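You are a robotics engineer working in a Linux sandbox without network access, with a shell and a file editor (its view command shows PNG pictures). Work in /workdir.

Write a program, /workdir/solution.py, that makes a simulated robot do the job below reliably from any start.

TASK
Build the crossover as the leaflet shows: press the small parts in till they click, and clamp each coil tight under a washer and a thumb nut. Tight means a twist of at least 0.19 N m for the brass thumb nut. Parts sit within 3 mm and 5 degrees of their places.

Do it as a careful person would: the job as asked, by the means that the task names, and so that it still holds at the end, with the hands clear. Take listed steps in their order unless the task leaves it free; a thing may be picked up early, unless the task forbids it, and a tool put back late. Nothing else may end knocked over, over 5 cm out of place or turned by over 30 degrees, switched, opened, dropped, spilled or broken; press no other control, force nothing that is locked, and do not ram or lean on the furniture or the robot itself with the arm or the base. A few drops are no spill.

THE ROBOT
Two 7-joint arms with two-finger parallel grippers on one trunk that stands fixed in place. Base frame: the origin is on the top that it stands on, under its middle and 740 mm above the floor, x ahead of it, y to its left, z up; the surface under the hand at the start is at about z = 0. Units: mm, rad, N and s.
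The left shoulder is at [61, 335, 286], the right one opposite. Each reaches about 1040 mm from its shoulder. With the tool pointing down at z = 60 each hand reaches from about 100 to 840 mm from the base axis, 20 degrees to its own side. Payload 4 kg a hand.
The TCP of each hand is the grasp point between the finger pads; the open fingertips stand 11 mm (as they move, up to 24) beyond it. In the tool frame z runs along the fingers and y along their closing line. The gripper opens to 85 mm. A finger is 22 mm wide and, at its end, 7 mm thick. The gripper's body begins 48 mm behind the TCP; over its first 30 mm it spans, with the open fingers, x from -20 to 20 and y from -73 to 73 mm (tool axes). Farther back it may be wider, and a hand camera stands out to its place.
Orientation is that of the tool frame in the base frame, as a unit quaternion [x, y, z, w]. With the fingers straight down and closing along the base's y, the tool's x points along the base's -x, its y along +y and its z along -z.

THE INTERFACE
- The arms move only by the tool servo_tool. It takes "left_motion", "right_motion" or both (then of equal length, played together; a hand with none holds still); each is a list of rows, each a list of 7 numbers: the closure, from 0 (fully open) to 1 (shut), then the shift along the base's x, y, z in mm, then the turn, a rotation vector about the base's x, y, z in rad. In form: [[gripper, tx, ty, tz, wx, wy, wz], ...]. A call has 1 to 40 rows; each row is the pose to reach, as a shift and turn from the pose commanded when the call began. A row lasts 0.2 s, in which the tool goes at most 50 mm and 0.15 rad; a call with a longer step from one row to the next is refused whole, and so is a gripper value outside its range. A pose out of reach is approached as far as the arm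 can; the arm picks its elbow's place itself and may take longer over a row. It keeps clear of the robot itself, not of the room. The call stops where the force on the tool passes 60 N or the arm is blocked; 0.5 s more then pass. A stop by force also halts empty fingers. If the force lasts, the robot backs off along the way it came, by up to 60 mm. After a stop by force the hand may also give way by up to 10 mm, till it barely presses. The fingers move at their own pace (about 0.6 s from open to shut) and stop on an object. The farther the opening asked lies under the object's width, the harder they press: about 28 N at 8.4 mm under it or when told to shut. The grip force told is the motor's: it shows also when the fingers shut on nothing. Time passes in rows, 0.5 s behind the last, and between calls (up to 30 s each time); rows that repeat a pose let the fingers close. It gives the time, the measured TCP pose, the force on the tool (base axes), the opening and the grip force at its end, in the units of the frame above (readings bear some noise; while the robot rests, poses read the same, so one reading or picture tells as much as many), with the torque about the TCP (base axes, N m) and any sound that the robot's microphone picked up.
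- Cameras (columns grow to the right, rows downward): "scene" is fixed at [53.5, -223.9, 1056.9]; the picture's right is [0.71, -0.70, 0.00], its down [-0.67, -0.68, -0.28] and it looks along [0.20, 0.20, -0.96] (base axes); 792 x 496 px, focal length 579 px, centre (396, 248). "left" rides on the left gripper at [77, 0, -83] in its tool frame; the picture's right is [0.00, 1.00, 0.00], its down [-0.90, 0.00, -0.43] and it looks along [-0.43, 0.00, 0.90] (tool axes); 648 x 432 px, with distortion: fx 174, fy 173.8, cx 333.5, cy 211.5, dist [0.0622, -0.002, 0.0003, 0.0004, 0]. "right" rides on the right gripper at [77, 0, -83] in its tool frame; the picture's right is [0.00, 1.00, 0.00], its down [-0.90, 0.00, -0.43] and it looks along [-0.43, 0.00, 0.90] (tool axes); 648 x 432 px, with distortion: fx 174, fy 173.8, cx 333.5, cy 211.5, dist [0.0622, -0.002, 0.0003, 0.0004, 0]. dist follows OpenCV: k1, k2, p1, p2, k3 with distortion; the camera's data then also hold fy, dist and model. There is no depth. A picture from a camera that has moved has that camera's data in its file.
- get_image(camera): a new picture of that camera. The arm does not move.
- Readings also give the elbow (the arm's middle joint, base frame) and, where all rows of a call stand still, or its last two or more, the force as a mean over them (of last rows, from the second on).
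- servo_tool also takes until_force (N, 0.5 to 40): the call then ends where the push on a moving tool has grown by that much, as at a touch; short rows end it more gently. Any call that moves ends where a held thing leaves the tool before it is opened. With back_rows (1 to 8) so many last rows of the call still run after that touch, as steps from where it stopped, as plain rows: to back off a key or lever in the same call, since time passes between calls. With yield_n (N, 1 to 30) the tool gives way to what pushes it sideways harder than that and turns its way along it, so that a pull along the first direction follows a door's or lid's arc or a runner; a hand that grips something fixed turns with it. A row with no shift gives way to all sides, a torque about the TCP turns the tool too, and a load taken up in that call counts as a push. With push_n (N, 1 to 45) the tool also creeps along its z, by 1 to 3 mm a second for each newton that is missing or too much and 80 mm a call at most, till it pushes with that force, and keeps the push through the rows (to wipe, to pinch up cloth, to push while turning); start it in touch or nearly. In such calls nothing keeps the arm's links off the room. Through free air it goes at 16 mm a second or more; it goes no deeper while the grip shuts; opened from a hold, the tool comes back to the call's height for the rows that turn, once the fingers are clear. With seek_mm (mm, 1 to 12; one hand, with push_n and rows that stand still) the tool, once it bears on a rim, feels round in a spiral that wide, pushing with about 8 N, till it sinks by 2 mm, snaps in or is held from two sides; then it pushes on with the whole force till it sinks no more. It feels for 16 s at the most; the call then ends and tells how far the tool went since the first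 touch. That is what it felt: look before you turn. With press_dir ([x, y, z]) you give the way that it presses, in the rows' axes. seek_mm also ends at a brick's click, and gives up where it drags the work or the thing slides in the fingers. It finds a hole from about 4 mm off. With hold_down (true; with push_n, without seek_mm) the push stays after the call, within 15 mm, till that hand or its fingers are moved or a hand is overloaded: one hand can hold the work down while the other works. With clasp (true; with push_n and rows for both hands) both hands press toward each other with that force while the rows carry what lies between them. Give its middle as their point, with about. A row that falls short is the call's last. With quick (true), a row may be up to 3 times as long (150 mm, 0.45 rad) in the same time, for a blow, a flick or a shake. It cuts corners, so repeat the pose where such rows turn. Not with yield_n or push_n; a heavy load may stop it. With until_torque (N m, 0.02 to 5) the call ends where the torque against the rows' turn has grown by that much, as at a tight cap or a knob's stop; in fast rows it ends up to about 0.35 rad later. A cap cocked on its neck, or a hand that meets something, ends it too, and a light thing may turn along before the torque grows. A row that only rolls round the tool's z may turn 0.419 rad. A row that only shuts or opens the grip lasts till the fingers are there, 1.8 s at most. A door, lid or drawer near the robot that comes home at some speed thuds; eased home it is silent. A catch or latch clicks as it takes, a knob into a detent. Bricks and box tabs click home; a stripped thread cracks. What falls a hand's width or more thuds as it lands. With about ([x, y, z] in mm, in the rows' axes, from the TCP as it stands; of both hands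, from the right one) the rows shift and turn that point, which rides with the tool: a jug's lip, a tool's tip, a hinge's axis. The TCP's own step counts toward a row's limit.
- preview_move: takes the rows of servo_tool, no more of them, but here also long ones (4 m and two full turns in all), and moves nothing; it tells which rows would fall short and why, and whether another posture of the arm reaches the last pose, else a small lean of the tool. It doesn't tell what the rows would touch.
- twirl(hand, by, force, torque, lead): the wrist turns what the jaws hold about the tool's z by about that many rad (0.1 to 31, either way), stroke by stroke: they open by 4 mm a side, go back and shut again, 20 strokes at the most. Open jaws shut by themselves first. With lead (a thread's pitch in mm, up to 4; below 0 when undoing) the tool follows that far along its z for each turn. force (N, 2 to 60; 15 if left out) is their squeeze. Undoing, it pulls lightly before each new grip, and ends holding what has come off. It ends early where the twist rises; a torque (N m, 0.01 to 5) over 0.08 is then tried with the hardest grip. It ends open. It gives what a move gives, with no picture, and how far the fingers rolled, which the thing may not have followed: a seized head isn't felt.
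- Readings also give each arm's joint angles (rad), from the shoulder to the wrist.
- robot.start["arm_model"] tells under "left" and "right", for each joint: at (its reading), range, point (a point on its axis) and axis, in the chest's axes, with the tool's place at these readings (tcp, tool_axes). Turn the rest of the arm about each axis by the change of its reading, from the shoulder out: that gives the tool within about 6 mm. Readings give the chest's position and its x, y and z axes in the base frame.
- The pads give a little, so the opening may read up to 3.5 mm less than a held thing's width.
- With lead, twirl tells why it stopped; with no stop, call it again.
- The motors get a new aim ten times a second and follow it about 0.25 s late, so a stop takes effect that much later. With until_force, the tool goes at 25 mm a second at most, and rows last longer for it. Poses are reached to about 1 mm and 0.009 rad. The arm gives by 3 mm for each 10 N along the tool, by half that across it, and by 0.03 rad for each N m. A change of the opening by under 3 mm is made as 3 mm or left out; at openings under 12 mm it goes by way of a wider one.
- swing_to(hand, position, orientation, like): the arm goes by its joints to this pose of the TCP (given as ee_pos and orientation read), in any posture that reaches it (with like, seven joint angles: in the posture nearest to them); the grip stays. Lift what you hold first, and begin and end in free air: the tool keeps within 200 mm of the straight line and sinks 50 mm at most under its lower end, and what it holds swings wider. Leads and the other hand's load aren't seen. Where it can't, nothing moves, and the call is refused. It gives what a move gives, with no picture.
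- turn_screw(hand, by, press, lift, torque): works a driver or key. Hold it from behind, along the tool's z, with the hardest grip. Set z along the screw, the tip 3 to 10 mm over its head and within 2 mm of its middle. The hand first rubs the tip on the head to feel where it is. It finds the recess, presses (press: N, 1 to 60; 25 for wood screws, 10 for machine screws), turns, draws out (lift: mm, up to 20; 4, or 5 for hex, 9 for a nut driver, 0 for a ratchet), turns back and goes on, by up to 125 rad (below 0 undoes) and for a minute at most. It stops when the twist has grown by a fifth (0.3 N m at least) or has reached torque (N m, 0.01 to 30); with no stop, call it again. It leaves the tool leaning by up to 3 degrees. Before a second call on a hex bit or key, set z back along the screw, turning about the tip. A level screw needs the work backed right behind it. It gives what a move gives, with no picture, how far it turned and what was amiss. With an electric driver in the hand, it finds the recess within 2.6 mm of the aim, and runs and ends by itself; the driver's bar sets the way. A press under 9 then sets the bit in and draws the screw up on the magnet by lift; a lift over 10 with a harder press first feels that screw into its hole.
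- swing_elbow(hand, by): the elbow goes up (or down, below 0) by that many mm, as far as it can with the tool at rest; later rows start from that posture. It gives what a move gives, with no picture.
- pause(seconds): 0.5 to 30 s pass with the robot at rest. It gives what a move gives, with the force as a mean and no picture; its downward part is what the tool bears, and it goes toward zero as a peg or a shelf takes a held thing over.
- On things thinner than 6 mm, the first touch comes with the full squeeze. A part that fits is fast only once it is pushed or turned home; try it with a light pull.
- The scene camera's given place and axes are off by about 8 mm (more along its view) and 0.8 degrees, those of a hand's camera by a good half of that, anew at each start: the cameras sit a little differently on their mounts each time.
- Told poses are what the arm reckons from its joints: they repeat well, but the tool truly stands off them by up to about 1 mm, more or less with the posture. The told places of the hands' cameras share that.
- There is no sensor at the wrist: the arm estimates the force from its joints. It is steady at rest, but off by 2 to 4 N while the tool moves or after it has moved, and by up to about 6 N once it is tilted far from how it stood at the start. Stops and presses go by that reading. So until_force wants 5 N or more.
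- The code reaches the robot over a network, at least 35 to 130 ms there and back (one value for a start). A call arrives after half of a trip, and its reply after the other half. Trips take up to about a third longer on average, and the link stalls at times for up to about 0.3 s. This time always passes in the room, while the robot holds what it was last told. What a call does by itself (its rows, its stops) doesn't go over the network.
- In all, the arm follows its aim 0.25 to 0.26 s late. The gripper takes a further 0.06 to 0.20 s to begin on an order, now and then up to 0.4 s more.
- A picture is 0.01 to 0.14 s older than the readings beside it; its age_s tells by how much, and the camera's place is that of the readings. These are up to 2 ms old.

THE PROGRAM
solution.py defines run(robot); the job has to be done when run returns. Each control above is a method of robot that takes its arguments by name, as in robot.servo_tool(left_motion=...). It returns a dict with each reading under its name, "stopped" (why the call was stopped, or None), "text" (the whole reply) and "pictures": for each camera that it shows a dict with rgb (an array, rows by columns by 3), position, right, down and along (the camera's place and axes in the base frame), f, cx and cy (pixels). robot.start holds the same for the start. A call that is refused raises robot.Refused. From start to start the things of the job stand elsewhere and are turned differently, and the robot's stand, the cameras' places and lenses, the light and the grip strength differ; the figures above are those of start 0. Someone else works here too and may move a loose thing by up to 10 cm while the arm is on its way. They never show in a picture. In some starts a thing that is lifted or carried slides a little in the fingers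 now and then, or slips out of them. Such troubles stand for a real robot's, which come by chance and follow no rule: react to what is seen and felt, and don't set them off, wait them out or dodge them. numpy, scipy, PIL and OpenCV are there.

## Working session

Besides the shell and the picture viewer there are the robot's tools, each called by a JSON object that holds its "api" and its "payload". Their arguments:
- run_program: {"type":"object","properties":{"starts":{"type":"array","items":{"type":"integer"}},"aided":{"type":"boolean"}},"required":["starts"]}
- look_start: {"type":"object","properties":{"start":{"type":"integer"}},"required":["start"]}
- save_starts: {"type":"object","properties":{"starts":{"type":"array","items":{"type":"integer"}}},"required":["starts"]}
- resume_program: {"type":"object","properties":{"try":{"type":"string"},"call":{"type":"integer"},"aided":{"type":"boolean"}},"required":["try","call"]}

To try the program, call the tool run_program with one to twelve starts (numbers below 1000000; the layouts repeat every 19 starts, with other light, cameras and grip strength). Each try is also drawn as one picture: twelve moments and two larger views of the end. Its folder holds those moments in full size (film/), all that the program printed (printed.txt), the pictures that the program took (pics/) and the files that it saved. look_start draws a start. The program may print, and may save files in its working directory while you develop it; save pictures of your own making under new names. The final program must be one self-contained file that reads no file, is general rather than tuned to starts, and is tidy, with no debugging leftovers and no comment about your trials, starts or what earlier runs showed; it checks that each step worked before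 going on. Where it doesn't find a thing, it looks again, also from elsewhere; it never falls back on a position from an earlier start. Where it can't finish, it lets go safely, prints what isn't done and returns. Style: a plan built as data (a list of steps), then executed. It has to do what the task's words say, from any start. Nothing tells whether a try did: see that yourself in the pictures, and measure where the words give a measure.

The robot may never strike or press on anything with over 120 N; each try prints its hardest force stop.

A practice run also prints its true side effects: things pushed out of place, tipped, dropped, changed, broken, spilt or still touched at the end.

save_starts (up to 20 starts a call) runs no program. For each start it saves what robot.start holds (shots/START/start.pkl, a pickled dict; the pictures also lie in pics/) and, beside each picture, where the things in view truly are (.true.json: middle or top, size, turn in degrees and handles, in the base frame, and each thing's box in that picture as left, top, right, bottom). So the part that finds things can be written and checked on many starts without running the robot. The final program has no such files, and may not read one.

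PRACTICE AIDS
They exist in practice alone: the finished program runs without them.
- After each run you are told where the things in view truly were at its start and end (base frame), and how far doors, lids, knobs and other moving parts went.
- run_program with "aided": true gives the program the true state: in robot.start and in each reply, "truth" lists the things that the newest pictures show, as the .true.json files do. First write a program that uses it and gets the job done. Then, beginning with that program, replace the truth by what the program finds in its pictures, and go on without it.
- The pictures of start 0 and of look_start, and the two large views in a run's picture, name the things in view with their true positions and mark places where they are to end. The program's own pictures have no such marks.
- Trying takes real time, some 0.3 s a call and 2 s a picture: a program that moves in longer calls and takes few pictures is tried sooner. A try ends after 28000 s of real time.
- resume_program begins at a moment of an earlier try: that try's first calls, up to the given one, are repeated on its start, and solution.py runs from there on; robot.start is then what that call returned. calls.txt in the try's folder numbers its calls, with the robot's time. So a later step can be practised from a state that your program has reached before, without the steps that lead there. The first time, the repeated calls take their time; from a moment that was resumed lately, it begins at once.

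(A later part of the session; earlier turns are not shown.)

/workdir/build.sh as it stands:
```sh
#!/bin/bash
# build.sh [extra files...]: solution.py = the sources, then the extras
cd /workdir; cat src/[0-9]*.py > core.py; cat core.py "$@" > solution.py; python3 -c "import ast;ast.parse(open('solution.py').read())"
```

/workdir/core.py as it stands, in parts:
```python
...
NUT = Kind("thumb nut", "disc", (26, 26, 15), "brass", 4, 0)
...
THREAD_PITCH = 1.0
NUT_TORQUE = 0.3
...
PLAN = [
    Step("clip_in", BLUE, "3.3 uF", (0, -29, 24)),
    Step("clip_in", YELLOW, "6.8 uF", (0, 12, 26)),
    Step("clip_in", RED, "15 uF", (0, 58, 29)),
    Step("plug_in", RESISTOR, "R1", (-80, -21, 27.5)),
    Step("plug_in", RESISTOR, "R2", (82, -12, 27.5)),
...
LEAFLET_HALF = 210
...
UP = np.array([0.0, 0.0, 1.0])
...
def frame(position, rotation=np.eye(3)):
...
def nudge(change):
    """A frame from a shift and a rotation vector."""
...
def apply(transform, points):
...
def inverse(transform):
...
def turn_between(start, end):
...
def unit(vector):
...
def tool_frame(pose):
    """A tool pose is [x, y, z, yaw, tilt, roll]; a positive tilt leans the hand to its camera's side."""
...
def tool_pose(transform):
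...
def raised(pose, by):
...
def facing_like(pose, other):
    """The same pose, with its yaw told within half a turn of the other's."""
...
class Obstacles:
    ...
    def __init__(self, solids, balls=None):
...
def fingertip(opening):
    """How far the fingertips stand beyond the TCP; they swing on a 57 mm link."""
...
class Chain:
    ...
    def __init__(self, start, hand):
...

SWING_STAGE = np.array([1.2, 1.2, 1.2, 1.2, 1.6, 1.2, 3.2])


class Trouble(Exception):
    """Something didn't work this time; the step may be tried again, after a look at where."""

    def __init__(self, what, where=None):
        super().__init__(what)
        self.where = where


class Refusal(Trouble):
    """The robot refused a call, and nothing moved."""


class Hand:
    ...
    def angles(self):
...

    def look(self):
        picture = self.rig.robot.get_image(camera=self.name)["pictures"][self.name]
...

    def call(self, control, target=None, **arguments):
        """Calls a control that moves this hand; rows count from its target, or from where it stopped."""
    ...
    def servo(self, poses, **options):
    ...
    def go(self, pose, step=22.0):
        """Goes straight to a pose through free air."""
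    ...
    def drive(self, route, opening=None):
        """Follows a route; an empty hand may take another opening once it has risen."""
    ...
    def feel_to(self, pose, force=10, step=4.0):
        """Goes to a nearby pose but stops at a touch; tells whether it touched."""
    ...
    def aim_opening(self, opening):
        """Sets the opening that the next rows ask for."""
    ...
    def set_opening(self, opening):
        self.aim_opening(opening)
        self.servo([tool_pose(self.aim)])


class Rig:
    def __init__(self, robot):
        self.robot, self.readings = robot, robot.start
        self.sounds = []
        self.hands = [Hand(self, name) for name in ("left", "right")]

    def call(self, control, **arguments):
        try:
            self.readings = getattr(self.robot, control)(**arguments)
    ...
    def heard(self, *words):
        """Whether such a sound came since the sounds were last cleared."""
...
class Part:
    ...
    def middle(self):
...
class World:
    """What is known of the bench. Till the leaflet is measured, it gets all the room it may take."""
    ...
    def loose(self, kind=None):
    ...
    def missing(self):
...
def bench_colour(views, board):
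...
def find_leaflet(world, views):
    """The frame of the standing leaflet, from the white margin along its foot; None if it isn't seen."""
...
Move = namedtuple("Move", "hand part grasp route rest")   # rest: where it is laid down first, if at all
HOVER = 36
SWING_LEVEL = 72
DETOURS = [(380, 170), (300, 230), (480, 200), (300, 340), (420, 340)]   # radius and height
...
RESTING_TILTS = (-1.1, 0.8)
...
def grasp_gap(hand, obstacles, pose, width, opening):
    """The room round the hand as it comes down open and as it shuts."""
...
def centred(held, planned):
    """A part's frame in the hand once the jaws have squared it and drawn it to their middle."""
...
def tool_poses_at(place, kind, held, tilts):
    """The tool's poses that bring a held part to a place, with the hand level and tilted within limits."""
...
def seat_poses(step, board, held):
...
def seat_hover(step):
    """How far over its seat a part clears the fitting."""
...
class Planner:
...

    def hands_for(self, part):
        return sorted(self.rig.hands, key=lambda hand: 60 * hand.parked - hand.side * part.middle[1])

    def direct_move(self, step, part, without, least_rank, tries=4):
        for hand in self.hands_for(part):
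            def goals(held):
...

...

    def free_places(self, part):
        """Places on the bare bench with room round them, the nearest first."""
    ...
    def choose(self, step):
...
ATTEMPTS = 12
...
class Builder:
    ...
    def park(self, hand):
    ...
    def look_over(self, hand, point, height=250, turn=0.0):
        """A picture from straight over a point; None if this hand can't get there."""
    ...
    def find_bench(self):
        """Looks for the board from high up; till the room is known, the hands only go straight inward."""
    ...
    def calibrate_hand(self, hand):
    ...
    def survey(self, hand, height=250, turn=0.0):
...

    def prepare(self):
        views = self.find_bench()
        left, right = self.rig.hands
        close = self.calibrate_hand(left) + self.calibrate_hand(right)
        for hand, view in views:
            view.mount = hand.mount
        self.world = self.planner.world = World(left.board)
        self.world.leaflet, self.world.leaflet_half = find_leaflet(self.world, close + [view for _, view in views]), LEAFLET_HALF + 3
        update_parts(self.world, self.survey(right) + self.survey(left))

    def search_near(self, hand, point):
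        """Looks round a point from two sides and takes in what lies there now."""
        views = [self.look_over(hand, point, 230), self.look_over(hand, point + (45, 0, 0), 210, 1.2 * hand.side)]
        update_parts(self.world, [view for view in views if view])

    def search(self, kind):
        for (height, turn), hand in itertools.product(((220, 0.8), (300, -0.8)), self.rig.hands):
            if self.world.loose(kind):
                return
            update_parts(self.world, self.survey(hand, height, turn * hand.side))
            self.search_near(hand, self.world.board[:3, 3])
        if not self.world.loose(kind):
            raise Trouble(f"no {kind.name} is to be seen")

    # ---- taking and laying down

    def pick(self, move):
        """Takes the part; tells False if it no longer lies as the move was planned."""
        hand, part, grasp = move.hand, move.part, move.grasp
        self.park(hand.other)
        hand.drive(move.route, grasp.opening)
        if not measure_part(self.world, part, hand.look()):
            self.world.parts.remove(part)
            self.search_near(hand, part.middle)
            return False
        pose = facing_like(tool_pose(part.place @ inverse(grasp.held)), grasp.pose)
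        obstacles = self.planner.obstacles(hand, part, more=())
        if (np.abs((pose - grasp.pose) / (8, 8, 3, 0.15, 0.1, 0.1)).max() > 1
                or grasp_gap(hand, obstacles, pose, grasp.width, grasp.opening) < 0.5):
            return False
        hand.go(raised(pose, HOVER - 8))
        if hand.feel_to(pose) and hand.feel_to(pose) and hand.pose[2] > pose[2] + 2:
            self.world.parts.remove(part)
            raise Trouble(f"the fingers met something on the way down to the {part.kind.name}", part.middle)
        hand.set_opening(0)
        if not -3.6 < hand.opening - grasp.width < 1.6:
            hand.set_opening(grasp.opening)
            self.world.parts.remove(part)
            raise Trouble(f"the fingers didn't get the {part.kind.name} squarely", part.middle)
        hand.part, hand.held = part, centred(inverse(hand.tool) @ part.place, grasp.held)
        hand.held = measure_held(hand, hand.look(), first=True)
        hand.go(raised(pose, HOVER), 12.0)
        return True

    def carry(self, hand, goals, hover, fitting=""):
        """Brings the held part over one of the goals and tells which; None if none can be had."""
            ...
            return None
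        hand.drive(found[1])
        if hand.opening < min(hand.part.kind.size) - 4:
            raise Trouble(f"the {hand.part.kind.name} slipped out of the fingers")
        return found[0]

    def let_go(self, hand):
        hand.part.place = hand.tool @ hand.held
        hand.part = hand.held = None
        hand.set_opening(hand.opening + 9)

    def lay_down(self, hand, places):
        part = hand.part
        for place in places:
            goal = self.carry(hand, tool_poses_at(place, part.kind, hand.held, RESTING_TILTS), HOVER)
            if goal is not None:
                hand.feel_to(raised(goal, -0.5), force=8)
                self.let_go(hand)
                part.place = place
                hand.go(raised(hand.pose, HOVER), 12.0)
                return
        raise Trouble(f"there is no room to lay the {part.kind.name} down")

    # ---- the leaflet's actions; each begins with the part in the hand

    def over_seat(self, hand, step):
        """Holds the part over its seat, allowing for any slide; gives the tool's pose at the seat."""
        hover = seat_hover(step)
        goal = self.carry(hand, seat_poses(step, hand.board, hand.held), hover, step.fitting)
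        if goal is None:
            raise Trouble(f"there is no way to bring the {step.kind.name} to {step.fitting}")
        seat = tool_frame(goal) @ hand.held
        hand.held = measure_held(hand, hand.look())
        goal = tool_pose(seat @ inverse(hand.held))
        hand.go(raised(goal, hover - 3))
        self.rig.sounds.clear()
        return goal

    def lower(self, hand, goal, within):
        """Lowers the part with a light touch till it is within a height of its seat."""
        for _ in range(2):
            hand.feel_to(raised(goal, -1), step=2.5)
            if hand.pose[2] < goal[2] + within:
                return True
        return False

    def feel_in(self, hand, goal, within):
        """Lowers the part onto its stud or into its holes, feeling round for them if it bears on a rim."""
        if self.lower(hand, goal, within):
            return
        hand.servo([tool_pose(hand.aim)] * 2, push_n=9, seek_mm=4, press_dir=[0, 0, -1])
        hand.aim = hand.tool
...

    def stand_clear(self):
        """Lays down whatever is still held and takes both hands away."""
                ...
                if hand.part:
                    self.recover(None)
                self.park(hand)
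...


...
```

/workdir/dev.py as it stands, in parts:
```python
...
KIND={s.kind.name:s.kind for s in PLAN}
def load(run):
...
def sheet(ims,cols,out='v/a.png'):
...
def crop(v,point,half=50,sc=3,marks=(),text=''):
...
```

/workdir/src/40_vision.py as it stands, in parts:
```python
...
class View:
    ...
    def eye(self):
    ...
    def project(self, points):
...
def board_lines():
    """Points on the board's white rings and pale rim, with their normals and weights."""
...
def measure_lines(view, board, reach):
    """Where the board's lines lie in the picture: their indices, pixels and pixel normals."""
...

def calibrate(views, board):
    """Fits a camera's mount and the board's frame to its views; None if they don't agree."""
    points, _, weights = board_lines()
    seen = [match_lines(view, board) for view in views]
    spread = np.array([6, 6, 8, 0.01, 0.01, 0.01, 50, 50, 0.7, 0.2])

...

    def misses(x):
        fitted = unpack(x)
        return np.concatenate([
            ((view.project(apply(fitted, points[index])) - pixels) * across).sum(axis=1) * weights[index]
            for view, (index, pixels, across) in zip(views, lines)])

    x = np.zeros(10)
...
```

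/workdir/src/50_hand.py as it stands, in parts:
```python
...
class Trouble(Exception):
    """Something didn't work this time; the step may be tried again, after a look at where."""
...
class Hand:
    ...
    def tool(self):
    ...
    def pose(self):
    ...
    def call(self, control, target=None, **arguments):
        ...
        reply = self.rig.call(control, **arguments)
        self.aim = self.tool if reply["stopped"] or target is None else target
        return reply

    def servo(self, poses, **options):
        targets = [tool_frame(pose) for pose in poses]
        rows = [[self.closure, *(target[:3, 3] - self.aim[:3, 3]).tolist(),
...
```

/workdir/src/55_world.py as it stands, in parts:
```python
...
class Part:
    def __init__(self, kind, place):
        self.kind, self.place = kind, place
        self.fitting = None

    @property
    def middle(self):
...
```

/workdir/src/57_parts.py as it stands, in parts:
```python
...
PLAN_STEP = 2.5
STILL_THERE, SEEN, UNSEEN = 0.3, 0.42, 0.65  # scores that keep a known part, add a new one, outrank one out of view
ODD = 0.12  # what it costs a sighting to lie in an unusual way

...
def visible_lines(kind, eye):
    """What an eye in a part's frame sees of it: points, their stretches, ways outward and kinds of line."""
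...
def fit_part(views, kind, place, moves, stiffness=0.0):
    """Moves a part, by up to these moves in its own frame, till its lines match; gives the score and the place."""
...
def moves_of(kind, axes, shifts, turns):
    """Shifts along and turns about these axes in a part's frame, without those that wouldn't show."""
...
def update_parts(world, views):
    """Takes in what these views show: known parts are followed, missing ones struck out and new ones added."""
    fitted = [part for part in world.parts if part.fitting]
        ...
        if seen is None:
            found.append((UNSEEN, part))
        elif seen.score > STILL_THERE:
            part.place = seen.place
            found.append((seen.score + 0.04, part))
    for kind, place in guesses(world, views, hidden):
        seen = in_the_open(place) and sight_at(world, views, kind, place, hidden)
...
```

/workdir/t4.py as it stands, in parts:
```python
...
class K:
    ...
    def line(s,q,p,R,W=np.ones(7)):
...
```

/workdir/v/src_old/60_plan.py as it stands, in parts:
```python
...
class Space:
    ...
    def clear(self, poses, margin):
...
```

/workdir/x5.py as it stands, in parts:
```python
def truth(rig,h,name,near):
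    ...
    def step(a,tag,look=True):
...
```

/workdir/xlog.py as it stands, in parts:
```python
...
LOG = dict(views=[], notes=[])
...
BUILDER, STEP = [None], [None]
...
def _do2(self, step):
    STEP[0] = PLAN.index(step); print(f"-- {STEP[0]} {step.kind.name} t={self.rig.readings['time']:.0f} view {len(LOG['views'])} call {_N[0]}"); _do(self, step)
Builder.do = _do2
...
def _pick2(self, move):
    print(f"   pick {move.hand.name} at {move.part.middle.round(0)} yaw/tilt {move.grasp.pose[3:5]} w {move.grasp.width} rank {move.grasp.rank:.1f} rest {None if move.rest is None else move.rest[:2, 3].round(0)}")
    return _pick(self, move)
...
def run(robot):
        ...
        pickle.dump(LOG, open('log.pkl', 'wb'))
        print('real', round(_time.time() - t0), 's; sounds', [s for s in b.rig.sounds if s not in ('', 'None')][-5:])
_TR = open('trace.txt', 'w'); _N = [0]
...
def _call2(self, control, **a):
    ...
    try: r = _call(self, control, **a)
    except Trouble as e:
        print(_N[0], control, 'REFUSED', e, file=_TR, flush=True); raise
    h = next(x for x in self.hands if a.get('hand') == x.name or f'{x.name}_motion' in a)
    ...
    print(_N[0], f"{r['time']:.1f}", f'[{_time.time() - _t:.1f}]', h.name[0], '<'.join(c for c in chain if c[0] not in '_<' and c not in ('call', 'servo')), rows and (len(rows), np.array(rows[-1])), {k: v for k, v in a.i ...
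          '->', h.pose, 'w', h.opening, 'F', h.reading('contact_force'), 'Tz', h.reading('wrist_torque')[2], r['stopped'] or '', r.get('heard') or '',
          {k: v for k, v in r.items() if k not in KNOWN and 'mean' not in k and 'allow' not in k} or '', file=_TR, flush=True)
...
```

```bash
cd /workdir && python3 - <<'E'
import re
def sub(path, old, new):
    s=open(path).read(); assert s.count(old)==1,(path,old,s.count(old)); open(path,'w').write(s.replace(old,new))

sub('src/55_world.py','''        self.fitting = None

''','''        self.fitting = None   # where it is fitted, once it is
        self.doubted = False  # whether the last look at its place didn't show it

''')
sub('src/57_parts.py','''STILL_THERE, SEEN, UNSEEN = 0.3, 0.42, 0.65  # scores that keep a known part, add a new one, outrank one out of view
''','''STILL_THERE, SEEN = 0.3, 0.4  # the scores that confirm a known part and add a new one
DOUBTED, UNSEEN = 0.42, 0.65  # the scores of a known part that isn't confirmed, and of one out of view
''')
sub('src/57_parts.py','''    """Takes in what these views show: known parts are followed, missing ones struck out and new ones added."""''',
'''    """Takes in what these views show: known parts are followed or put in doubt, and new ones are added."""''')
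sub('src/57_parts.py','''            found.append((UNSEEN, part))
        elif seen.score > STILL_THERE:
            part.place = seen.place
            found.append((seen.score + 0.04, part))
''','''            found.append((DOUBTED if part.doubted else UNSEEN, part))
        elif seen.score > STILL_THERE:
            part.place, part.doubted = seen.place, False
            found.append((seen.score + 0.04, part))
        else:
            part.doubted = True
            found.append((DOUBTED, part))
''')
s=open('src/57_parts.py').read()
s+='''

def measure_held(view, kind, held, spread, moves=()):
    """A held part's frame in the tool frame, and its score. The picture gives the line of sight to the part;
    the spread, level and upright, tells in which way it is likely to have come to that line."""
    place, closing = view.tool @ held, view.tool[:3, 1]
    across = unit(np.cross(closing, place[:3, 3] - view.eye))
    way = across * np.square([spread[0], spread[0], spread[1]])
    way = np.r_[place[:3, :3].T @ way * 3 / np.sqrt(way @ across), 0, 0, 0]
    score, place = fit_part([view], kind, place, [way, *moves], stiffness=0.04)
    return score, inverse(view.tool) @ place


def measure_gripped(view, kind, held):
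    """A part's frame in the fingers that have just shut on it."""
    return measure_held(view, kind, held, (1.0, 0.5), moves_of(kind, held[:3, :3], (0, 1.5, 0), (0, 0, 0.05)))[1]


def measure_carried(view, kind, held):
    """A carried part's frame in the fingers, where it may have sunk or swung."""
    firm = measure_held(view, kind, held, (0.1, 0.1))[0]
    score, slid = measure_held(view, kind, held, (1.0, 3.5), moves_of(kind, held[:3, :3], (0, 0, 0), (0, 0.3, 0)))
    return slid if score > firm + 0.08 else held


def seat_offset(view, kind, seat):
    """How well a part matches at its seat, and how far above the seat it is."""
    score, place = fit_part([view], kind, frame(3 * UP) @ seat, moves_of(kind, np.eye(3), (1.2, 1.2, 7), (0, 0, 0)), 0.04)
    return score, place[2, 3] - seat[2, 3]
'''
open('src/57_parts.py','w').write(s)

sub('src/40_vision.py','''def calibrate(views, board):''','''def line_misses(view, board, lines):
    points, _, weights = board_lines()
    index, pixels, across = lines
    return ((view.project(apply(board, points[index])) - pixels) * across).sum(axis=1) * weights[index]


def board_in_view(view, board):
    """The board's frame as this view has it, which takes out what the arm misjudges in this posture."""
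    spread, x = np.array([1, 1, 1, 0.007, 0.007, 0.007]), np.zeros(6)
    for reach in (3.5, 2):
        lines = measure_lines(view, board @ nudge(x), reach)
        if len(lines[0]) < 25:
            return board
        for loss in ("soft_l1", "cauchy"):
            x = least_squares(lambda x: np.r_[line_misses(view, board @ nudge(x), lines), x / spread], x,
                              loss=loss, f_scale=0.5, x_scale=spread).x
    return board @ nudge(x)


def calibrate(views, board):''')
sub('src/40_vision.py','''    points, _, weights = board_lines()
    seen = [match_lines''','''    seen = [match_lines''')
sub('src/40_vision.py','''        return np.concatenate([
            ((view.project(apply(fitted, points[index])) - pixels) * across).sum(axis=1) * weights[index]
            for view, (index, pixels, across) in zip(views, lines)])
''','''        return np.concatenate([line_misses(view, fitted, found) for view, found in zip(views, lines)])
''')

sub('src/50_hand.py','''        self.aim = self.tool if reply["stopped"] or target is None else target
''','''        self.aim = self.tool if reply["stopped"] or target is None else target
        if self.part and self.opening < min(self.part.kind.size) - 4:
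            self.rig.lost, self.part = self.part, None
            raise Trouble(f"the {self.rig.lost.kind.name} slipped out of the fingers", self.pose[:3])
''')
E
cat > t21.py <<'E'
from dev import *
import time
ims=[]
def lines(v,k,place,col):
    p=visible_lines(k,apply(inverse(place),v.eye))[0]; return (apply(place,p),col)
for r in sys.argv[1:]:
    L=pickle.load(open(f'runs/{r}/log.pkl','rb')); print([(v['caller'],v['part']) for v in L['views']][-30:])
E
python3 t21.py 017_start1 020_start1 021_start1 | cut -c1-1500
```

```text
[('calibrate_hand', None), ('calibrate_hand', None), ('calibrate_hand', None), ('calibrate_hand', None), ('calibrate_hand', None), ('calibrate_hand', None), ('calibrate_hand', None), ('calibrate_hand', None), ('calibrate_hand', None), ('calibrate_hand', None), ('calibrate_hand', None), ('calibrate_hand', None), ('look_over', None), ('look_over', None), ('look_over', None), ('look_over', None), ('look_over', None), ('look_over', None), ('look_over', None), ('look_over', None), ('pick', None), ('pick', 'blue capacitor'), ('over_seat', 'blue capacitor'), ('try_step', None), ('pick', None), ('pick', 'yellow capacitor'), ('over_seat', 'yellow capacitor'), ('try_step', None), ('pick', None), ('pick', 'red capacitor')]
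[('pick', None), ('pick', 'resistor'), ('over_seat', 'resistor'), ('look_over', None), ('look_over', None), ('pick', None), ('pick', None), ('look_over', None), ('look_over', None), ('pick', None), ('pick', 'resistor'), ('pick', None), ('look_over', None), ('look_over', None), ('pick', None), ('look_over', None), ('look_over', None), ('pick', None), ('look_over', None), ('look_over', None), ('pick', None), ('look_over', None), ('look_over', None), ('pick', None), ('look_over', None), ('look_over', None), ('pick', None), ('look_over', None), ('look_over', None), ('pick', None)]
[('pick', None), ('pick', 'resistor'), ('pick', None), ('pick', 'resistor'), ('over_seat', 'resistor'), ('try_step', None), ('pick', None), ('pick', 'fuse'), ('over_seat', 'fuse'), ('try_step', None), ('pick', None), ('pick', 'terminal plug'), ('over_seat', 'terminal plug'), ('try_step', None), ('pick', None), ('pick', 'large coil'), ('over_seat', 'large coil'), ('try_step', None), ('pick', None), ('pick', 'washer'), ('over_seat', 'washer'), ('try_step', None), ('pick', None), ('pick', 'thumb nut'), ('over_seat', 'thumb nut'), ('try_step', None)]
```

```bash
cd /workdir && python3 - <<'E'
def sub(path, old, new):
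    s=open(path).read(); assert s.count(old)==1,(path,old,s.count(old)); open(path,'w').write(s.replace(old,new))
def between(path, a, b, new):
    s=open(path).read(); i=s.index(a); j=s.index(b,i) if b else len(s); open(path,'w').write(s[:i]+new+s[j:])
H='src/50_hand.py'; B='src/70_build.py'
between(H,'class Trouble','class Refusal','''class Trouble(Exception):
    """Something didn't work this time; the step may be tried again."""


''')
sub(H,'''            self.rig.lost, self.part = self.part, None
            raise Trouble(f"the {self.rig.lost.kind.name} slipped out of the fingers", self.pose[:3])
''','''            part = self.give_up_part()
            part.place[2, 3], part.doubted = 0, True
            raise Trouble(f"the {part.kind.name} slipped out of the fingers")
''')
sub(H,'''    def look(self):''','''    def give_up_part(self):
        """Notes that the held part stays where it now is, and gives it."""
        part, self.part = self.part, None
        part.place = self.tool @ self.held
        return part

    def look(self):''')
sub(H,'''        self.servo([tool_pose(self.aim)])

''','''        self.servo([tool_pose(self.aim)])

    def grips(self, width):
        """Shuts the fingers, and tells whether they stopped on something of this width."""
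        self.set_opening(0)
        return -3.6 < self.opening - width < 1.6

    def rise(self, by=HOVER):
        self.go(raised(self.pose, by), 12.0)

''')
sub(H,'''SWING_STAGE =''','''HOVER = 36
SWING_STAGE =''')
sub('src/60_plan.py','HOVER = 36\n','')
between(B,'    def prepare(self):','    # ---- taking and laying down','''    def prepare(self):
        """Finds the board, calibrates both cameras, and finds the leaflet and the parts."""
        overviews = self.find_bench()
        views = []
        for hand in self.rig.hands:
            own = self.calibrate_hand(hand)
            hand.bench = bench_colour(own, hand.board)
            for view in own + [view for taker, view in overviews if taker is hand]:
                view.mount, view.bench = hand.mount, hand.bench
                views.append(view)
        left, right = self.rig.hands
        self.world = self.planner.world = World(left.board)
        leaflet = find_leaflet(self.world, views)
        if leaflet is not None:
            self.world.leaflet, self.world.leaflet_half = leaflet, LEAFLET_HALF + 6
        update_parts(self.world, self.survey(right) + self.survey(left))
        if self.world.missing():
            update_parts(self.world, self.survey(left, 200, 0.8) + self.survey(right, 200, -0.8))

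    def search_near(self, point):
        """Looks round a point from two sides and takes in what lies there now."""
        for hand in self.planner.hands_for(point):
            views = [self.look_over(hand, point, 230), self.look_over(hand, point + (45, 0, 0), 210, 1.2 * hand.side)]
            if any(views):
                update_parts(self.world, [view for view in views if view])
                return

    def search(self, kind):
        """Makes sure of where the parts of a kind are: looks where one was last, then all over the bench."""
        for part in self.world.loose(kind):
            if part.doubted and part in self.world.parts:
                self.search_near(part.middle)
        self.world.parts = [part for part in self.world.parts if part.kind != kind or not part.doubted]
        for (height, turn), hand in itertools.product(((220, 0.8), (300, -0.8)), self.rig.hands):
            if kind in self.world.missing():
                update_parts(self.world, self.survey(hand, height, turn * hand.side))
        if not self.world.loose(kind):
            raise Trouble(f"no {kind.name} is to be seen")

''')
P='src/60_plan.py'
sub(P,'''    def hands_for(self, part):
        return sorted(self.rig.hands, key=lambda hand: 60 * hand.parked - hand.side * part.middle[1])''',
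'''    def hands_for(self, point):
        return sorted(self.rig.hands, key=lambda hand: 60 * hand.parked - hand.side * point[1])''')
s=open(P).read().replace('self.hands_for(part)','self.hands_for(part.middle)'); open(P,'w').write(s)
between(B,'    def pick(self, move):','    def carry(','''    def pick(self, move):
        """Takes the part; tells False if it no longer lies as the move was planned."""
        hand, part, grasp = move.hand, move.part, move.grasp
        self.park(hand.other)
        hand.drive(move.route, grasp.opening)
        update_parts(self.world, [hand.look()])
        if part.doubted or part not in self.world.parts:
            return False
        pose = facing_like(tool_pose(part.place @ inverse(grasp.held)), grasp.pose)
        obstacles = self.planner.obstacles(hand, part, more=())
        if (np.abs((pose - grasp.pose) / (8, 8, 3, 0.15, 0.1, 0.1)).max() > 1
                or grasp_gap(hand, obstacles, pose, grasp.width, grasp.opening) < 0.5):
            return False
        part.doubted = True
        hand.go(raised(pose, HOVER - 8))
        if hand.feel_to(pose) and hand.feel_to(pose) and hand.pose[2] > pose[2] + 2:
            raise Trouble(f"the fingers met something on the way down to the {part.kind.name}")
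        if not hand.grips(grasp.width):
            hand.set_opening(grasp.opening)
            raise Trouble(f"the fingers didn't get the {part.kind.name} squarely")
        hand.held = measure_gripped(hand.look(), part.kind, centred(inverse(hand.tool) @ part.place, grasp.held))
        hand.part, part.doubted = part, False
        hand.rise()
        return True

''')
between(B,'        hand.drive(found[1])','    def lay_down(','''        hand.drive(found[1])
        return found[0]

    def let_go(self, hand):
        part = hand.give_up_part()
        hand.set_opening(hand.opening + 9)
        return part

''')
between(B,'    def lay_down(','    def stand_clear(','''    def lay_down(self, hand, places):
        for place in places:
            goal = self.carry(hand, tool_poses_at(place, hand.part.kind, hand.held, RESTING_TILTS), HOVER)
            if goal is not None:
                hand.feel_to(raised(goal, -0.5), force=8)
                self.let_go(hand).place = place
                hand.rise()
                return
        raise Trouble(f"there is no room to lay the {hand.part.kind.name} down")

    # ---- the leaflet's actions; each begins with the part in the hand

    def over_seat(self, hand, step):
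        """Holds the part over its seat, as one picture shows both; gives the tool's pose at the seat."""
        hover = seat_hover(step)
        goal = self.carry(hand, seat_poses(step, hand.board, hand.held), hover, step.fitting)
        if goal is None:
            raise Trouble(f"there is no way to bring the {step.kind.name} to {step.fitting}")
        view = hand.look()
        seat = board_in_view(view, hand.board) @ inverse(hand.board) @ tool_frame(goal) @ hand.held
        hand.held = measure_carried(view, step.kind, hand.held)
        goal = tool_pose(seat @ inverse(hand.held))
        hand.go(raised(goal, hover - 3))
        self.rig.sounds.clear()
        return goal

    def lower(self, hand, goal, within, forces=(10, 10)):
        """Lowers the part with a light touch till it is within a height of its seat."""
        for force in forces:
            hand.feel_to(raised(goal, -1), force, step=2.5)
            if hand.pose[2] < goal[2] + within:
                return True
        return False

    def feel_in(self, hand, goal, within):
        """Lowers the part onto its stud or into its holes, feeling round for them if it bears on a rim."""
        if self.lower(hand, goal, within):
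            return
        hand.servo([tool_pose(hand.aim)] * 2, push_n=9, seek_mm=4, press_dir=[0, 0, -1])
        hand.aim = hand.tool
        if not self.lower(hand, np.r_[hand.pose[:2], goal[2:]], within):
            raise Trouble(f"the {hand.part.kind.name} doesn't find its way in")

    def press_home(self, hand, goal):
        """Lets go of the part and presses on its top with the shut fingertips till it clicks; else takes it back."""
        grip, width, top = hand.pose, hand.opening, apply(tool_frame(goal) @ hand.held, UP * hand.part.kind.size[2] / 2)
        part = self.let_go(hand)
        if self.rig.heard("snap", "click"):
            return
        part.doubted = True
        pose = np.r_[top + UP * fingertip(0), grip[3], 0, 0]
        hand.rise(part.kind.size[2] + 14)
        hand.aim_opening(0)
        hand.go(raised(pose, 24))
        hand.go(raised(pose, 11))
        for force in (24, 36):
            hand.feel_to(raised(pose, -0.5 * force - 2), force, step=1.5)
            if self.rig.heard("snap", "click"):
                return
        hand.go(raised(pose, 24))
        hand.aim_opening(width + 9)
        hand.go(raised(grip, HOVER))
        if self.rig.heard("snap", "click"):
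            return
        hand.feel_to(grip)
        if hand.grips(width):
            hand.part = part
        else:
            hand.set_opening(width + 9)
        raise Trouble(f"the {part.kind.name} doesn't click in")

    def clip_in(self, hand, step):
        goal = self.over_seat(hand, step)
        for shift in (0, 1.5, -1.5):
            aim = np.r_[goal[:3] + shift * hand.board[:3, 0], goal[3:]]
            if shift:
                hand.go(raised(aim, seat_hover(step) - 3))
            if self.lower(hand, raised(aim, 3), 4.5):
                return self.press_home(hand, aim)
        raise Trouble(f"the {step.kind.name} doesn't lie down in its clip")

    def plug_in(self, hand, step):
        goal = self.over_seat(hand, step)
        self.feel_in(hand, goal, 6.5)
        goal = np.r_[hand.pose[:2], goal[2:]]
        if not self.rig.heard("snap", "click"):
            hand.feel_to(raised(goal, -6), force=20, step=1.5)
        self.press_home(hand, goal)

    def slide_on(self, hand, step):
        self.feel_in(hand, self.over_seat(hand, step), 2.5)
        self.let_go(hand)

    def is_tight(self, hand, width):
        """Twists on with the hardest grip. On a tight nut the pads ride over its facets, which spreads them."""
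        if not hand.grips(width):
            return False
        openings = [hand.opening]
        for _ in range(9):
            hand.servo([tool_pose(hand.aim) - (0, 0, 0, 0.06, 0, 0)] * 2)
            openings.append(hand.opening)
        hand.set_opening(width + 10)
        return np.ptp(openings) > 0.7

    def screw_on(self, hand, step):
        goal = self.over_seat(hand, step)
        self.feel_in(hand, goal, seat_hover(step) - 6)
        nut = self.let_go(hand)
        nut.doubted = True
        hand.go(np.r_[nut.middle[:2], hand.pose[2:4], 0, 0])
        for _ in range(8):
            reply = hand.call("twirl", hand=hand.name, by=31, force=15, torque=NUT_TORQUE, lead=THREAD_PITCH)
            if reply["stopped"] and hand.pose[2] < goal[2] + 4 and self.is_tight(hand, NUT.size[0]):
                return
            if hand.pose[2] < goal[2] - 1.5:
                break
        raise Trouble("the thumb nut doesn't come tight")

    # ---- a whole step

    def try_step(self, step):
        """One pick and place; tells whether it finished the step."""
        self.search(step.kind)
        move = self.planner.choose(step)
        hand, part = move.hand, move.part
        if not self.pick(move):
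            return False
        if move.rest is not None:
            self.lay_down(hand, itertools.chain([move.rest], self.planner.free_places(part)))
            return False
        getattr(self, step.action)(hand, step)
        part.place, part.fitting, part.doubted = hand.board @ frame(step.seat), step.fitting, False
        hand.rise()
        is_seated(hand.look(), hand.board, step)
        return True

    def recover(self):
        """Frees the working hand and lays down what it holds."""
        for hand in self.rig.hands:
            if not hand.parked:
                hand.rise(max(0, 75 - hand.pose[2]))
            if hand.part:
                hand.part.place, hand.part.doubted = hand.tool @ hand.held, False
                self.lay_down(hand, self.planner.free_places(hand.part))

    def do(self, step):
        troubled = False
        for _ in range(ATTEMPTS):
            try:
                if troubled:
                    self.recover()
                troubled = False
                if self.try_step(step):
                    return
            except Trouble as trouble:
                print(f"{step.fitting}: {trouble}")
                troubled = True
        raise Trouble(f"the {step.kind.name} could not be fitted")

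''')
sub(B,'self.recover(None)','self.recover()')
between('src/57_parts.py','def seat_offset(',None,'''def is_seated(view, board, step):
    """Whether the picture shows the step's part down on its seat."""
    seat = board_in_view(view, board) @ frame(step.seat)
    moves = moves_of(step.kind, np.eye(3), (1.2, 1.2, 7), (0, 0, 0))
    score, place = fit_part([view], step.kind, frame(3 * UP) @ seat, moves, stiffness=0.04)
    return score > 0.15 and place[2, 3] < seat[2, 3] + 3
''')
E
cat > xspy.py <<'E'

# ---- spies: what perception concluded, beside the truth where it is given
def _truths(view): return view.truth['things'] if isinstance(view.truth, dict) else view.truth or []
def _off(view, kind, place):
    c = apply(place, [0, 0, -4 if kind.pitch else 0])
    o = min([o for o in _truths(view) if kind_of(o) == kind], key=lambda o: np.linalg.norm(o['centre'] - c), default=None)
    return o and f"true{np.round(view.tool[:3, :3].T @ (o['centre'] - c), 1)} tilt {o['tilt']}"
def _note(*a): print('   ', *a, file=_TR, flush=True)
_mg, _mc, _bv, _is, _up = measure_gripped, measure_carried, board_in_view, is_seated, update_parts
def _delta(a, b): return np.round(b[:3, 3] - a[:3, 3], 1), np.round(1000 * turn_between(a[:3, :3], b[:3, :3]))
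def measure_gripped(view, kind, held):
    r = _mg(view, kind, held); _note('GRIPPED', kind.name, *_delta(held, r), _off(view, kind, view.tool @ r)); return r
def measure_carried(view, kind, held):
    r = _mc(view, kind, held); _note('CARRIED', kind.name, *_delta(held, r), _off(view, kind, view.tool @ r)); return r
def board_in_view(view, board):
    r = _bv(view, board); s = frame(PLAN[STEP[0]].seat); _note('BOARD', *_delta(board @ s, r @ s)); return r
def is_seated(view, board, step):
    r = _is(view, board, step); _note('SEATED', step.kind.name, r, _off(view, step.kind, board @ frame(step.seat))); return r
def update_parts(world, views):
    before = {id(p): (p, p.place.copy()) for p in world.parts}; t = _time.process_time(); _up(world, views)
    ch = [f"{'?' * p.doubted}{p.kind.name}{' new' + str(p.middle.round(0)) if id(p) not in before else ''}" for p in world.parts
          if p.doubted or id(p) not in before or np.linalg.norm(p.middle - before[id(p)][1][:3, 3]) > 3]
    _note('UPDATE', len(views), f'{_time.process_time() - t:.1f}s', ch if before else '', dict((k.name, n) for k, n in world.missing().items()) or '')
E
python3 - <<'E'
s=open('/workdir/xlog.py').read()
s=s.replace("""print(f"-- {STEP[0]} {step.kind.name} t={self.rig.readings['time']:.0f} view {len(LOG['views'])} call {_N[0]}")""","""print(f"-- {STEP[0]} {step.kind.name} t={self.rig.readings['time']:.0f} view {len(LOG['views'])} call {_N[0]}", file=_TR, flush=True)""")
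s=s.replace("""move.rest[:2, 3].round(0)}")""","""move.rest[:2, 3].round(0)}", file=_TR, flush=True)""")
s=s.replace("""'->', h.pose, 'w',""","""'->', h.pose, 'j7', round(h.angles[6], 1), 'w',""")
s=s.replace("""print('real', round(_time.time() - t0), 's; sounds', [s for s in b.rig.sounds if s not in ('', 'None')][-5:])""","""print('real', round(_time.time() - t0), 's; sim', b.rig.readings['time'])""")
s=s.replace("""    except Trouble as e:
        print(_N[0], control, 'REFUSED'""","""    except Trouble as e:
        print(_N[0], control, 'REFUSED'""")
s+='''
_tinit = Trouble.__init__
def _tinit2(self, *a):
    Exception.__init__(self, *a); print('TROUBLE', *a, file=_TR, flush=True)
Trouble.__init__ = _tinit2
'''
s=s.replace("_tinit = Trouble.__init__\n","")
open('/workdir/xlog.py','w').write(s)
E
./build.sh xtruth.py xlog.py xspy.py; python3 -m pyflakes core.py 2>&1 | head
cat > t21.py <<'E'
from dev import *
import time
ims=[]
def lines(v,k,place,col):
    p=visible_lines(k,apply(inverse(place),v.eye))[0]; return (apply(place,p),col)
def delta(a,b): return np.round(b[:3,3]-a[:3,3],1), np.round(1000*turn_between(a[:3,:3],b[:3,:3]))
L0,v0=load('017_start1'); bench={v.hand:v.bench for v in v0}
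import dev; dev.bench_colour=lambda vs,b: bench[vs[0].hand] if vs else None
for r in ('017_start1','021_start1'):
    L,vs=load(r); held=None
    for v in vs:
        if v.caller=='pick' and v.part:
            k=KIND[v.part]; held=measure_gripped(v,k,v.held); print('grip',k.name,*delta(v.held,held)); ims.append(crop(v,(v.tool@held)[:3,3],50,3,[lines(v,k,v.tool@held,(0,0,255))]))
        if v.caller=='over_seat':
            k=KIND[v.part]; t=time.time(); h=measure_carried(v,k,held); b=board_in_view(v,v.board); s=frame(PLAN[v.step].seat)
            print('  seat',*delta(held,h),'board',*delta(v.board@s,b@s),len(measure_lines(v,b,2)[0]),'firm',measure_held(v,k,held,(.1,.1))[0].round(2), *delta(held,measure_gripped(v,k,held)),round(time.time()-t,1)); ims.append(crop(v,(v.tool@h)[:3,3],50,3,[lines(v,k,v.tool@h,(0,0,255))]))
        if v.caller=='try_step':
            st=PLAN[v.step]; seat=board_in_view(v,v.board)@frame(st.seat); sc,pl=fit_part([v],st.kind,frame(3*UP)@seat,moves_of(st.kind,np.eye(3),(1.2,1.2,7),(0,0,0)),.04)
            print('  done',round(sc,2),*delta(seat,pl)); ims.append(crop(v,pl[:3,3],50,3,[lines(v,st.kind,pl,(0,0,255))]))
sheet(ims,6)
E
python3 t21.py
```

```text
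python3.13: No module named pyflakes
grip blue capacitor [0.1 0.  0. ] [-0. -0. -2.]
  seat [ 0.1 -0.   0.4] [-0. 39. -0.] board [ 0.   0.2 -0. ] [ 0. -0.  1.] 95 firm 0.48 [0.5 0.3 0.1] [-0.  0. 28.] 0.1
  done 0.63 [-0.1 -0.1  1.9] [0. 0. 0.]
grip yellow capacitor [ 0.5 -0.1  0.1] [-0.  0. -5.]
  seat [0. 0. 0.] [0. 0. 0.] board [ 0.1  0.  -0. ] [-0. -0.  1.] 129 firm 0.64 [0.2 0.1 0. ] [-0. -0.  2.] 0.1
  done 0.6 [0.2 0.  0.1] [0. 0. 0.]
grip red capacitor [0.6 0.1 0. ] [-0. -0.  1.]
grip resistor [0.7 0.1 0.1] [-0. -0. -2.]
grip resistor [0.1 0.  0.2] [-0.  0.  2.]
  seat [0. 0. 0.] [0. 0. 0.] board [-0.3 -0.1 -0.2] [-2.  0. -0.] 79 firm 0.77 [ 0.1 -0.   0. ] [-0.  0.  4.] 0.1
  done 0.88 [-0.4  0.1 -1.2] [0. 0. 0.]
grip fuse [0.8 0.  0.1] [ 0. -0.  3.]
  seat [0. 0. 0.] [0. 0. 0.] board [0.5 0.5 0.2] [0. 1. 2.] 94 firm 0.41 [ 0.1 -0.   0. ] [-0. -0. -3.] 0.1
  done 0.59 [ 0.  -0.2 -1.3] [0. 0. 0.]
grip terminal plug [ 0.  -0.2  0. ] [-0.  0. 11.]
  seat [0. 0. 0.] [ -0. -34.  -0.] board [-0.7  0.4  0.1] [ 1. -1.  2.] 49 firm 0.66 [-0.1 -0.  -0. ] [ 0.  0. 15.] 0.1
  done 0.71 [ 0.   0.3 -0.4] [0. 0. 0.]
grip large coil [-0.4 -0.  -0.1] [0. 0. 0.]
  seat [0.1 0.  0.6] [0. 0. 0.] board [ 0.5 -0.4 -0.2] [ 1.  2. -0.] 119 firm 0.39 [0.4 0.3 0.1] [0. 0. 0.] 0.1
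  done 0.5 [-0.4  0.2 -0.8] [0. 0. 0.]
grip washer [ 0.9 -0.2  0.2] [0. 0. 0.]
  seat [0. 0. 0.] [0. 0. 0.] board [-0.2  0.6 -0.1] [-0. -0.  0.] 69 firm 0.58 [0.1 0.2 0. ] [0. 0. 0.] 0.1
  done 0.71 [ 0.4  0.  -0.1] [0. 0. 0.]
grip thumb nut [-0.7  0.  -0.1] [0. 0. 0.]
  seat [0.  0.  0.1] [ 0. 60. -0.] board [ 0.5 -0.3 -0.1] [ 1.  2. -0.] 125 firm 0.35 [ 0.3 -0.1  0.1] [0. 0. 0.] 0.1
  done 0.47 [ 0.1  0.  -0.5] [0. 0. 0.]
```

View /workdir/v/a.png

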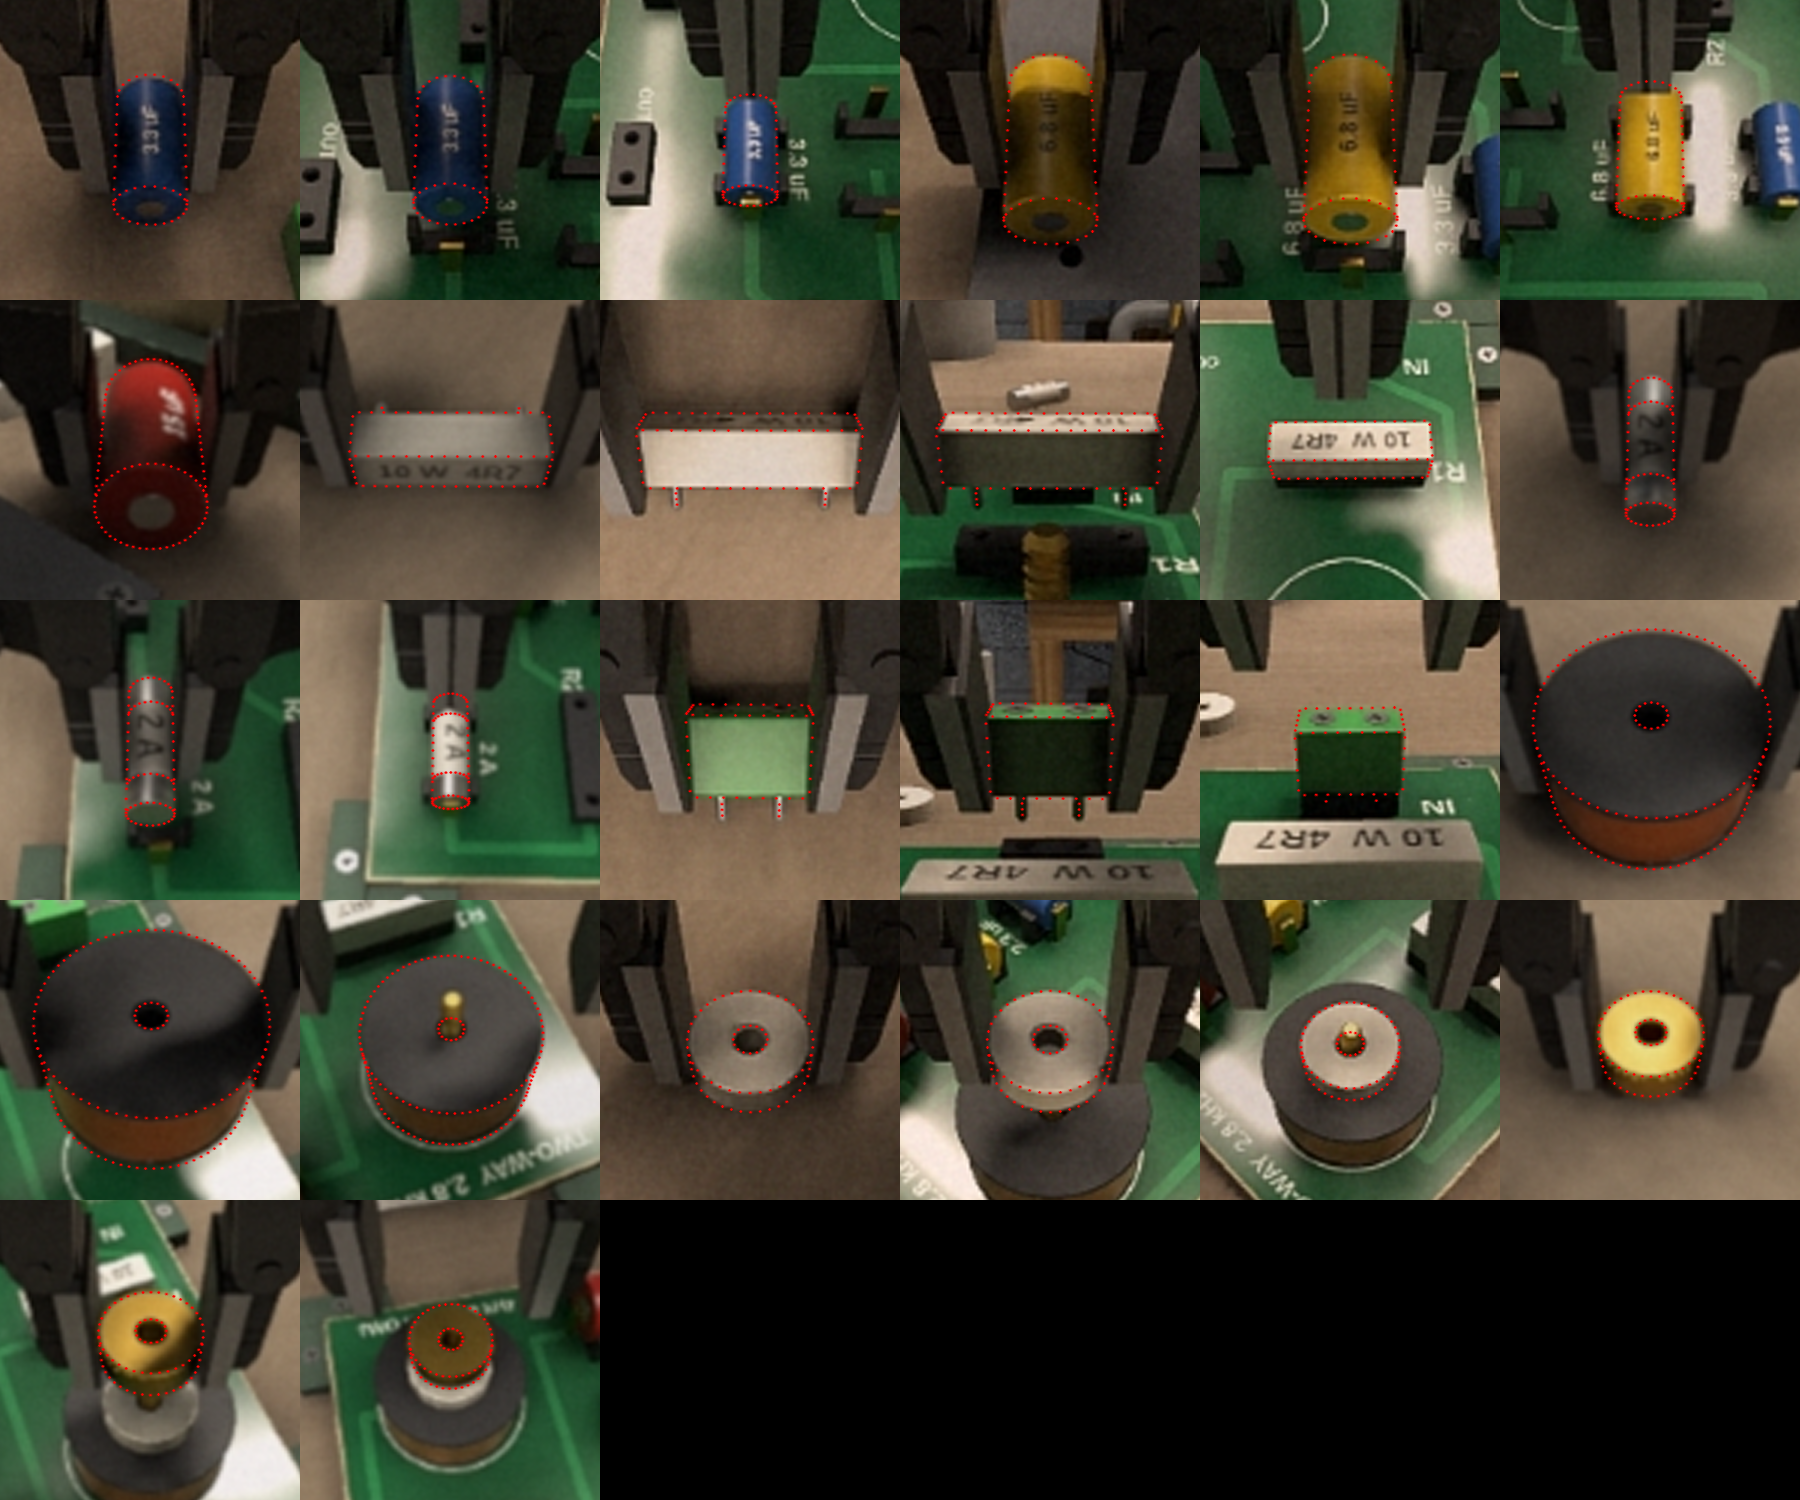

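```bash
cd /workdir && python3 - <<'E'
def sub(path, old, new):
    s=open(path).read(); assert s.count(old)==1,(path,old,s.count(old)); open(path,'w').write(s.replace(old,new))
sub('src/57_parts.py','''    return slid if score > firm + 0.08 else held
''','''    shift, turn = np.linalg.norm((slid - held)[:3, 3]), np.linalg.norm(turn_between(held[:3, :3], slid[:3, :3]))
    return slid if score > firm + 0.08 and (shift > 1 or turn > 0.09) else held
''')
E
cat > lint.py <<'E'
import ast,sys,builtins,symtable,re
src=open(sys.argv[1] if len(sys.argv)>1 else 'core.py').read(); top=symtable.symtable(src,'x','exec')
defined={s.get_name() for s in top.get_symbols() if s.is_assigned() or s.is_imported() or s.is_namespace()}|set(dir(builtins))
def walk(t):
    for s in t.get_symbols():
        if s.is_global() and s.is_referenced() and s.get_name() not in defined: print('undefined',s.get_name(),t.get_name())
        if t.get_type()=='function' and s.is_local() and not s.is_referenced() and s.get_name() not in('_','self') and not any(s.get_name() in c.get_identifiers() for c in t.get_children()): print('unused local',s.get_name(),t.get_name())
    for c in t.get_children(): walk(c)
walk(top); tree=ast.parse(src)
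names={n.name for n in ast.walk(tree) if isinstance(n,(ast.FunctionDef,ast.ClassDef))}|{s.get_name() for s in top.get_symbols() if s.is_assigned() or s.is_imported()}
for n in sorted(names):
    if len(re.findall(r'\b'+n+r'\b',src))<2 and not n.startswith('__') and n!='run': print('unused',n)
for i,l in enumerate(src.split('\n')):
    if len(l)>120: print('long',i+1,len(l))
E
./build.sh xtruth.py xlog.py xspy.py; python3 lint.py
```

```text
unused local radius column_solid
unused local links hand_balls
unused local twist rough_postures
unused local roll rough_postures
unused local flex rough_postures
unused local places link_balls
unused local shares link_balls
unused local hue colours
unused local side open_mask
unused local .0 genexpr
unused local .0 genexpr
unused local reach calibrate
unused local fitted misses
unused local .0 genexpr
unused local .0 genexpr
unused local .0 genexpr
unused local .0 genexpr
unused local kind loose
unused local .0 genexpr
unused local .0 genexpr
unused local without solids
unused local fitting solids
unused local x support
unused local y support
unused local low prism_edges
unused local high prism_edges
unused local start prism_edges
unused local faces prism_edges
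unused local .0 genexpr
unused local kind moves_of
unused local views guesses
unused local hidden guesses
unused local names guesses
unused local .0 genexpr
unused local moves rate
unused local .0 genexpr
unused local .0 genexpr
unused local .0 genexpr
unused local .0 genexpr
unused local .0 genexpr
unused local .0 genexpr
unused local radius ways
unused local height ways
unused local .0 genexpr
unused local opening grasp_gap
unused local tilts tool_poses_at
unused local .0 genexpr
unused local .0 genexpr
unused local obstacles free_places
unused local yaws free_places
unused local turn free_places
unused local held lambda
unused local .0 genexpr
unused local .0 genexpr
unused local hand survey
unused local height survey
unused local turn survey
long 976 123
long 1007 124
long 1043 123
long 1046 121
long 1217 121
long 1247 121
long 1428 125
long 1488 128
```

```bash
cd /workdir && sed -i '/unused local/d' lint.py && cp -r src src_bak1
```

```text
(no output)
```

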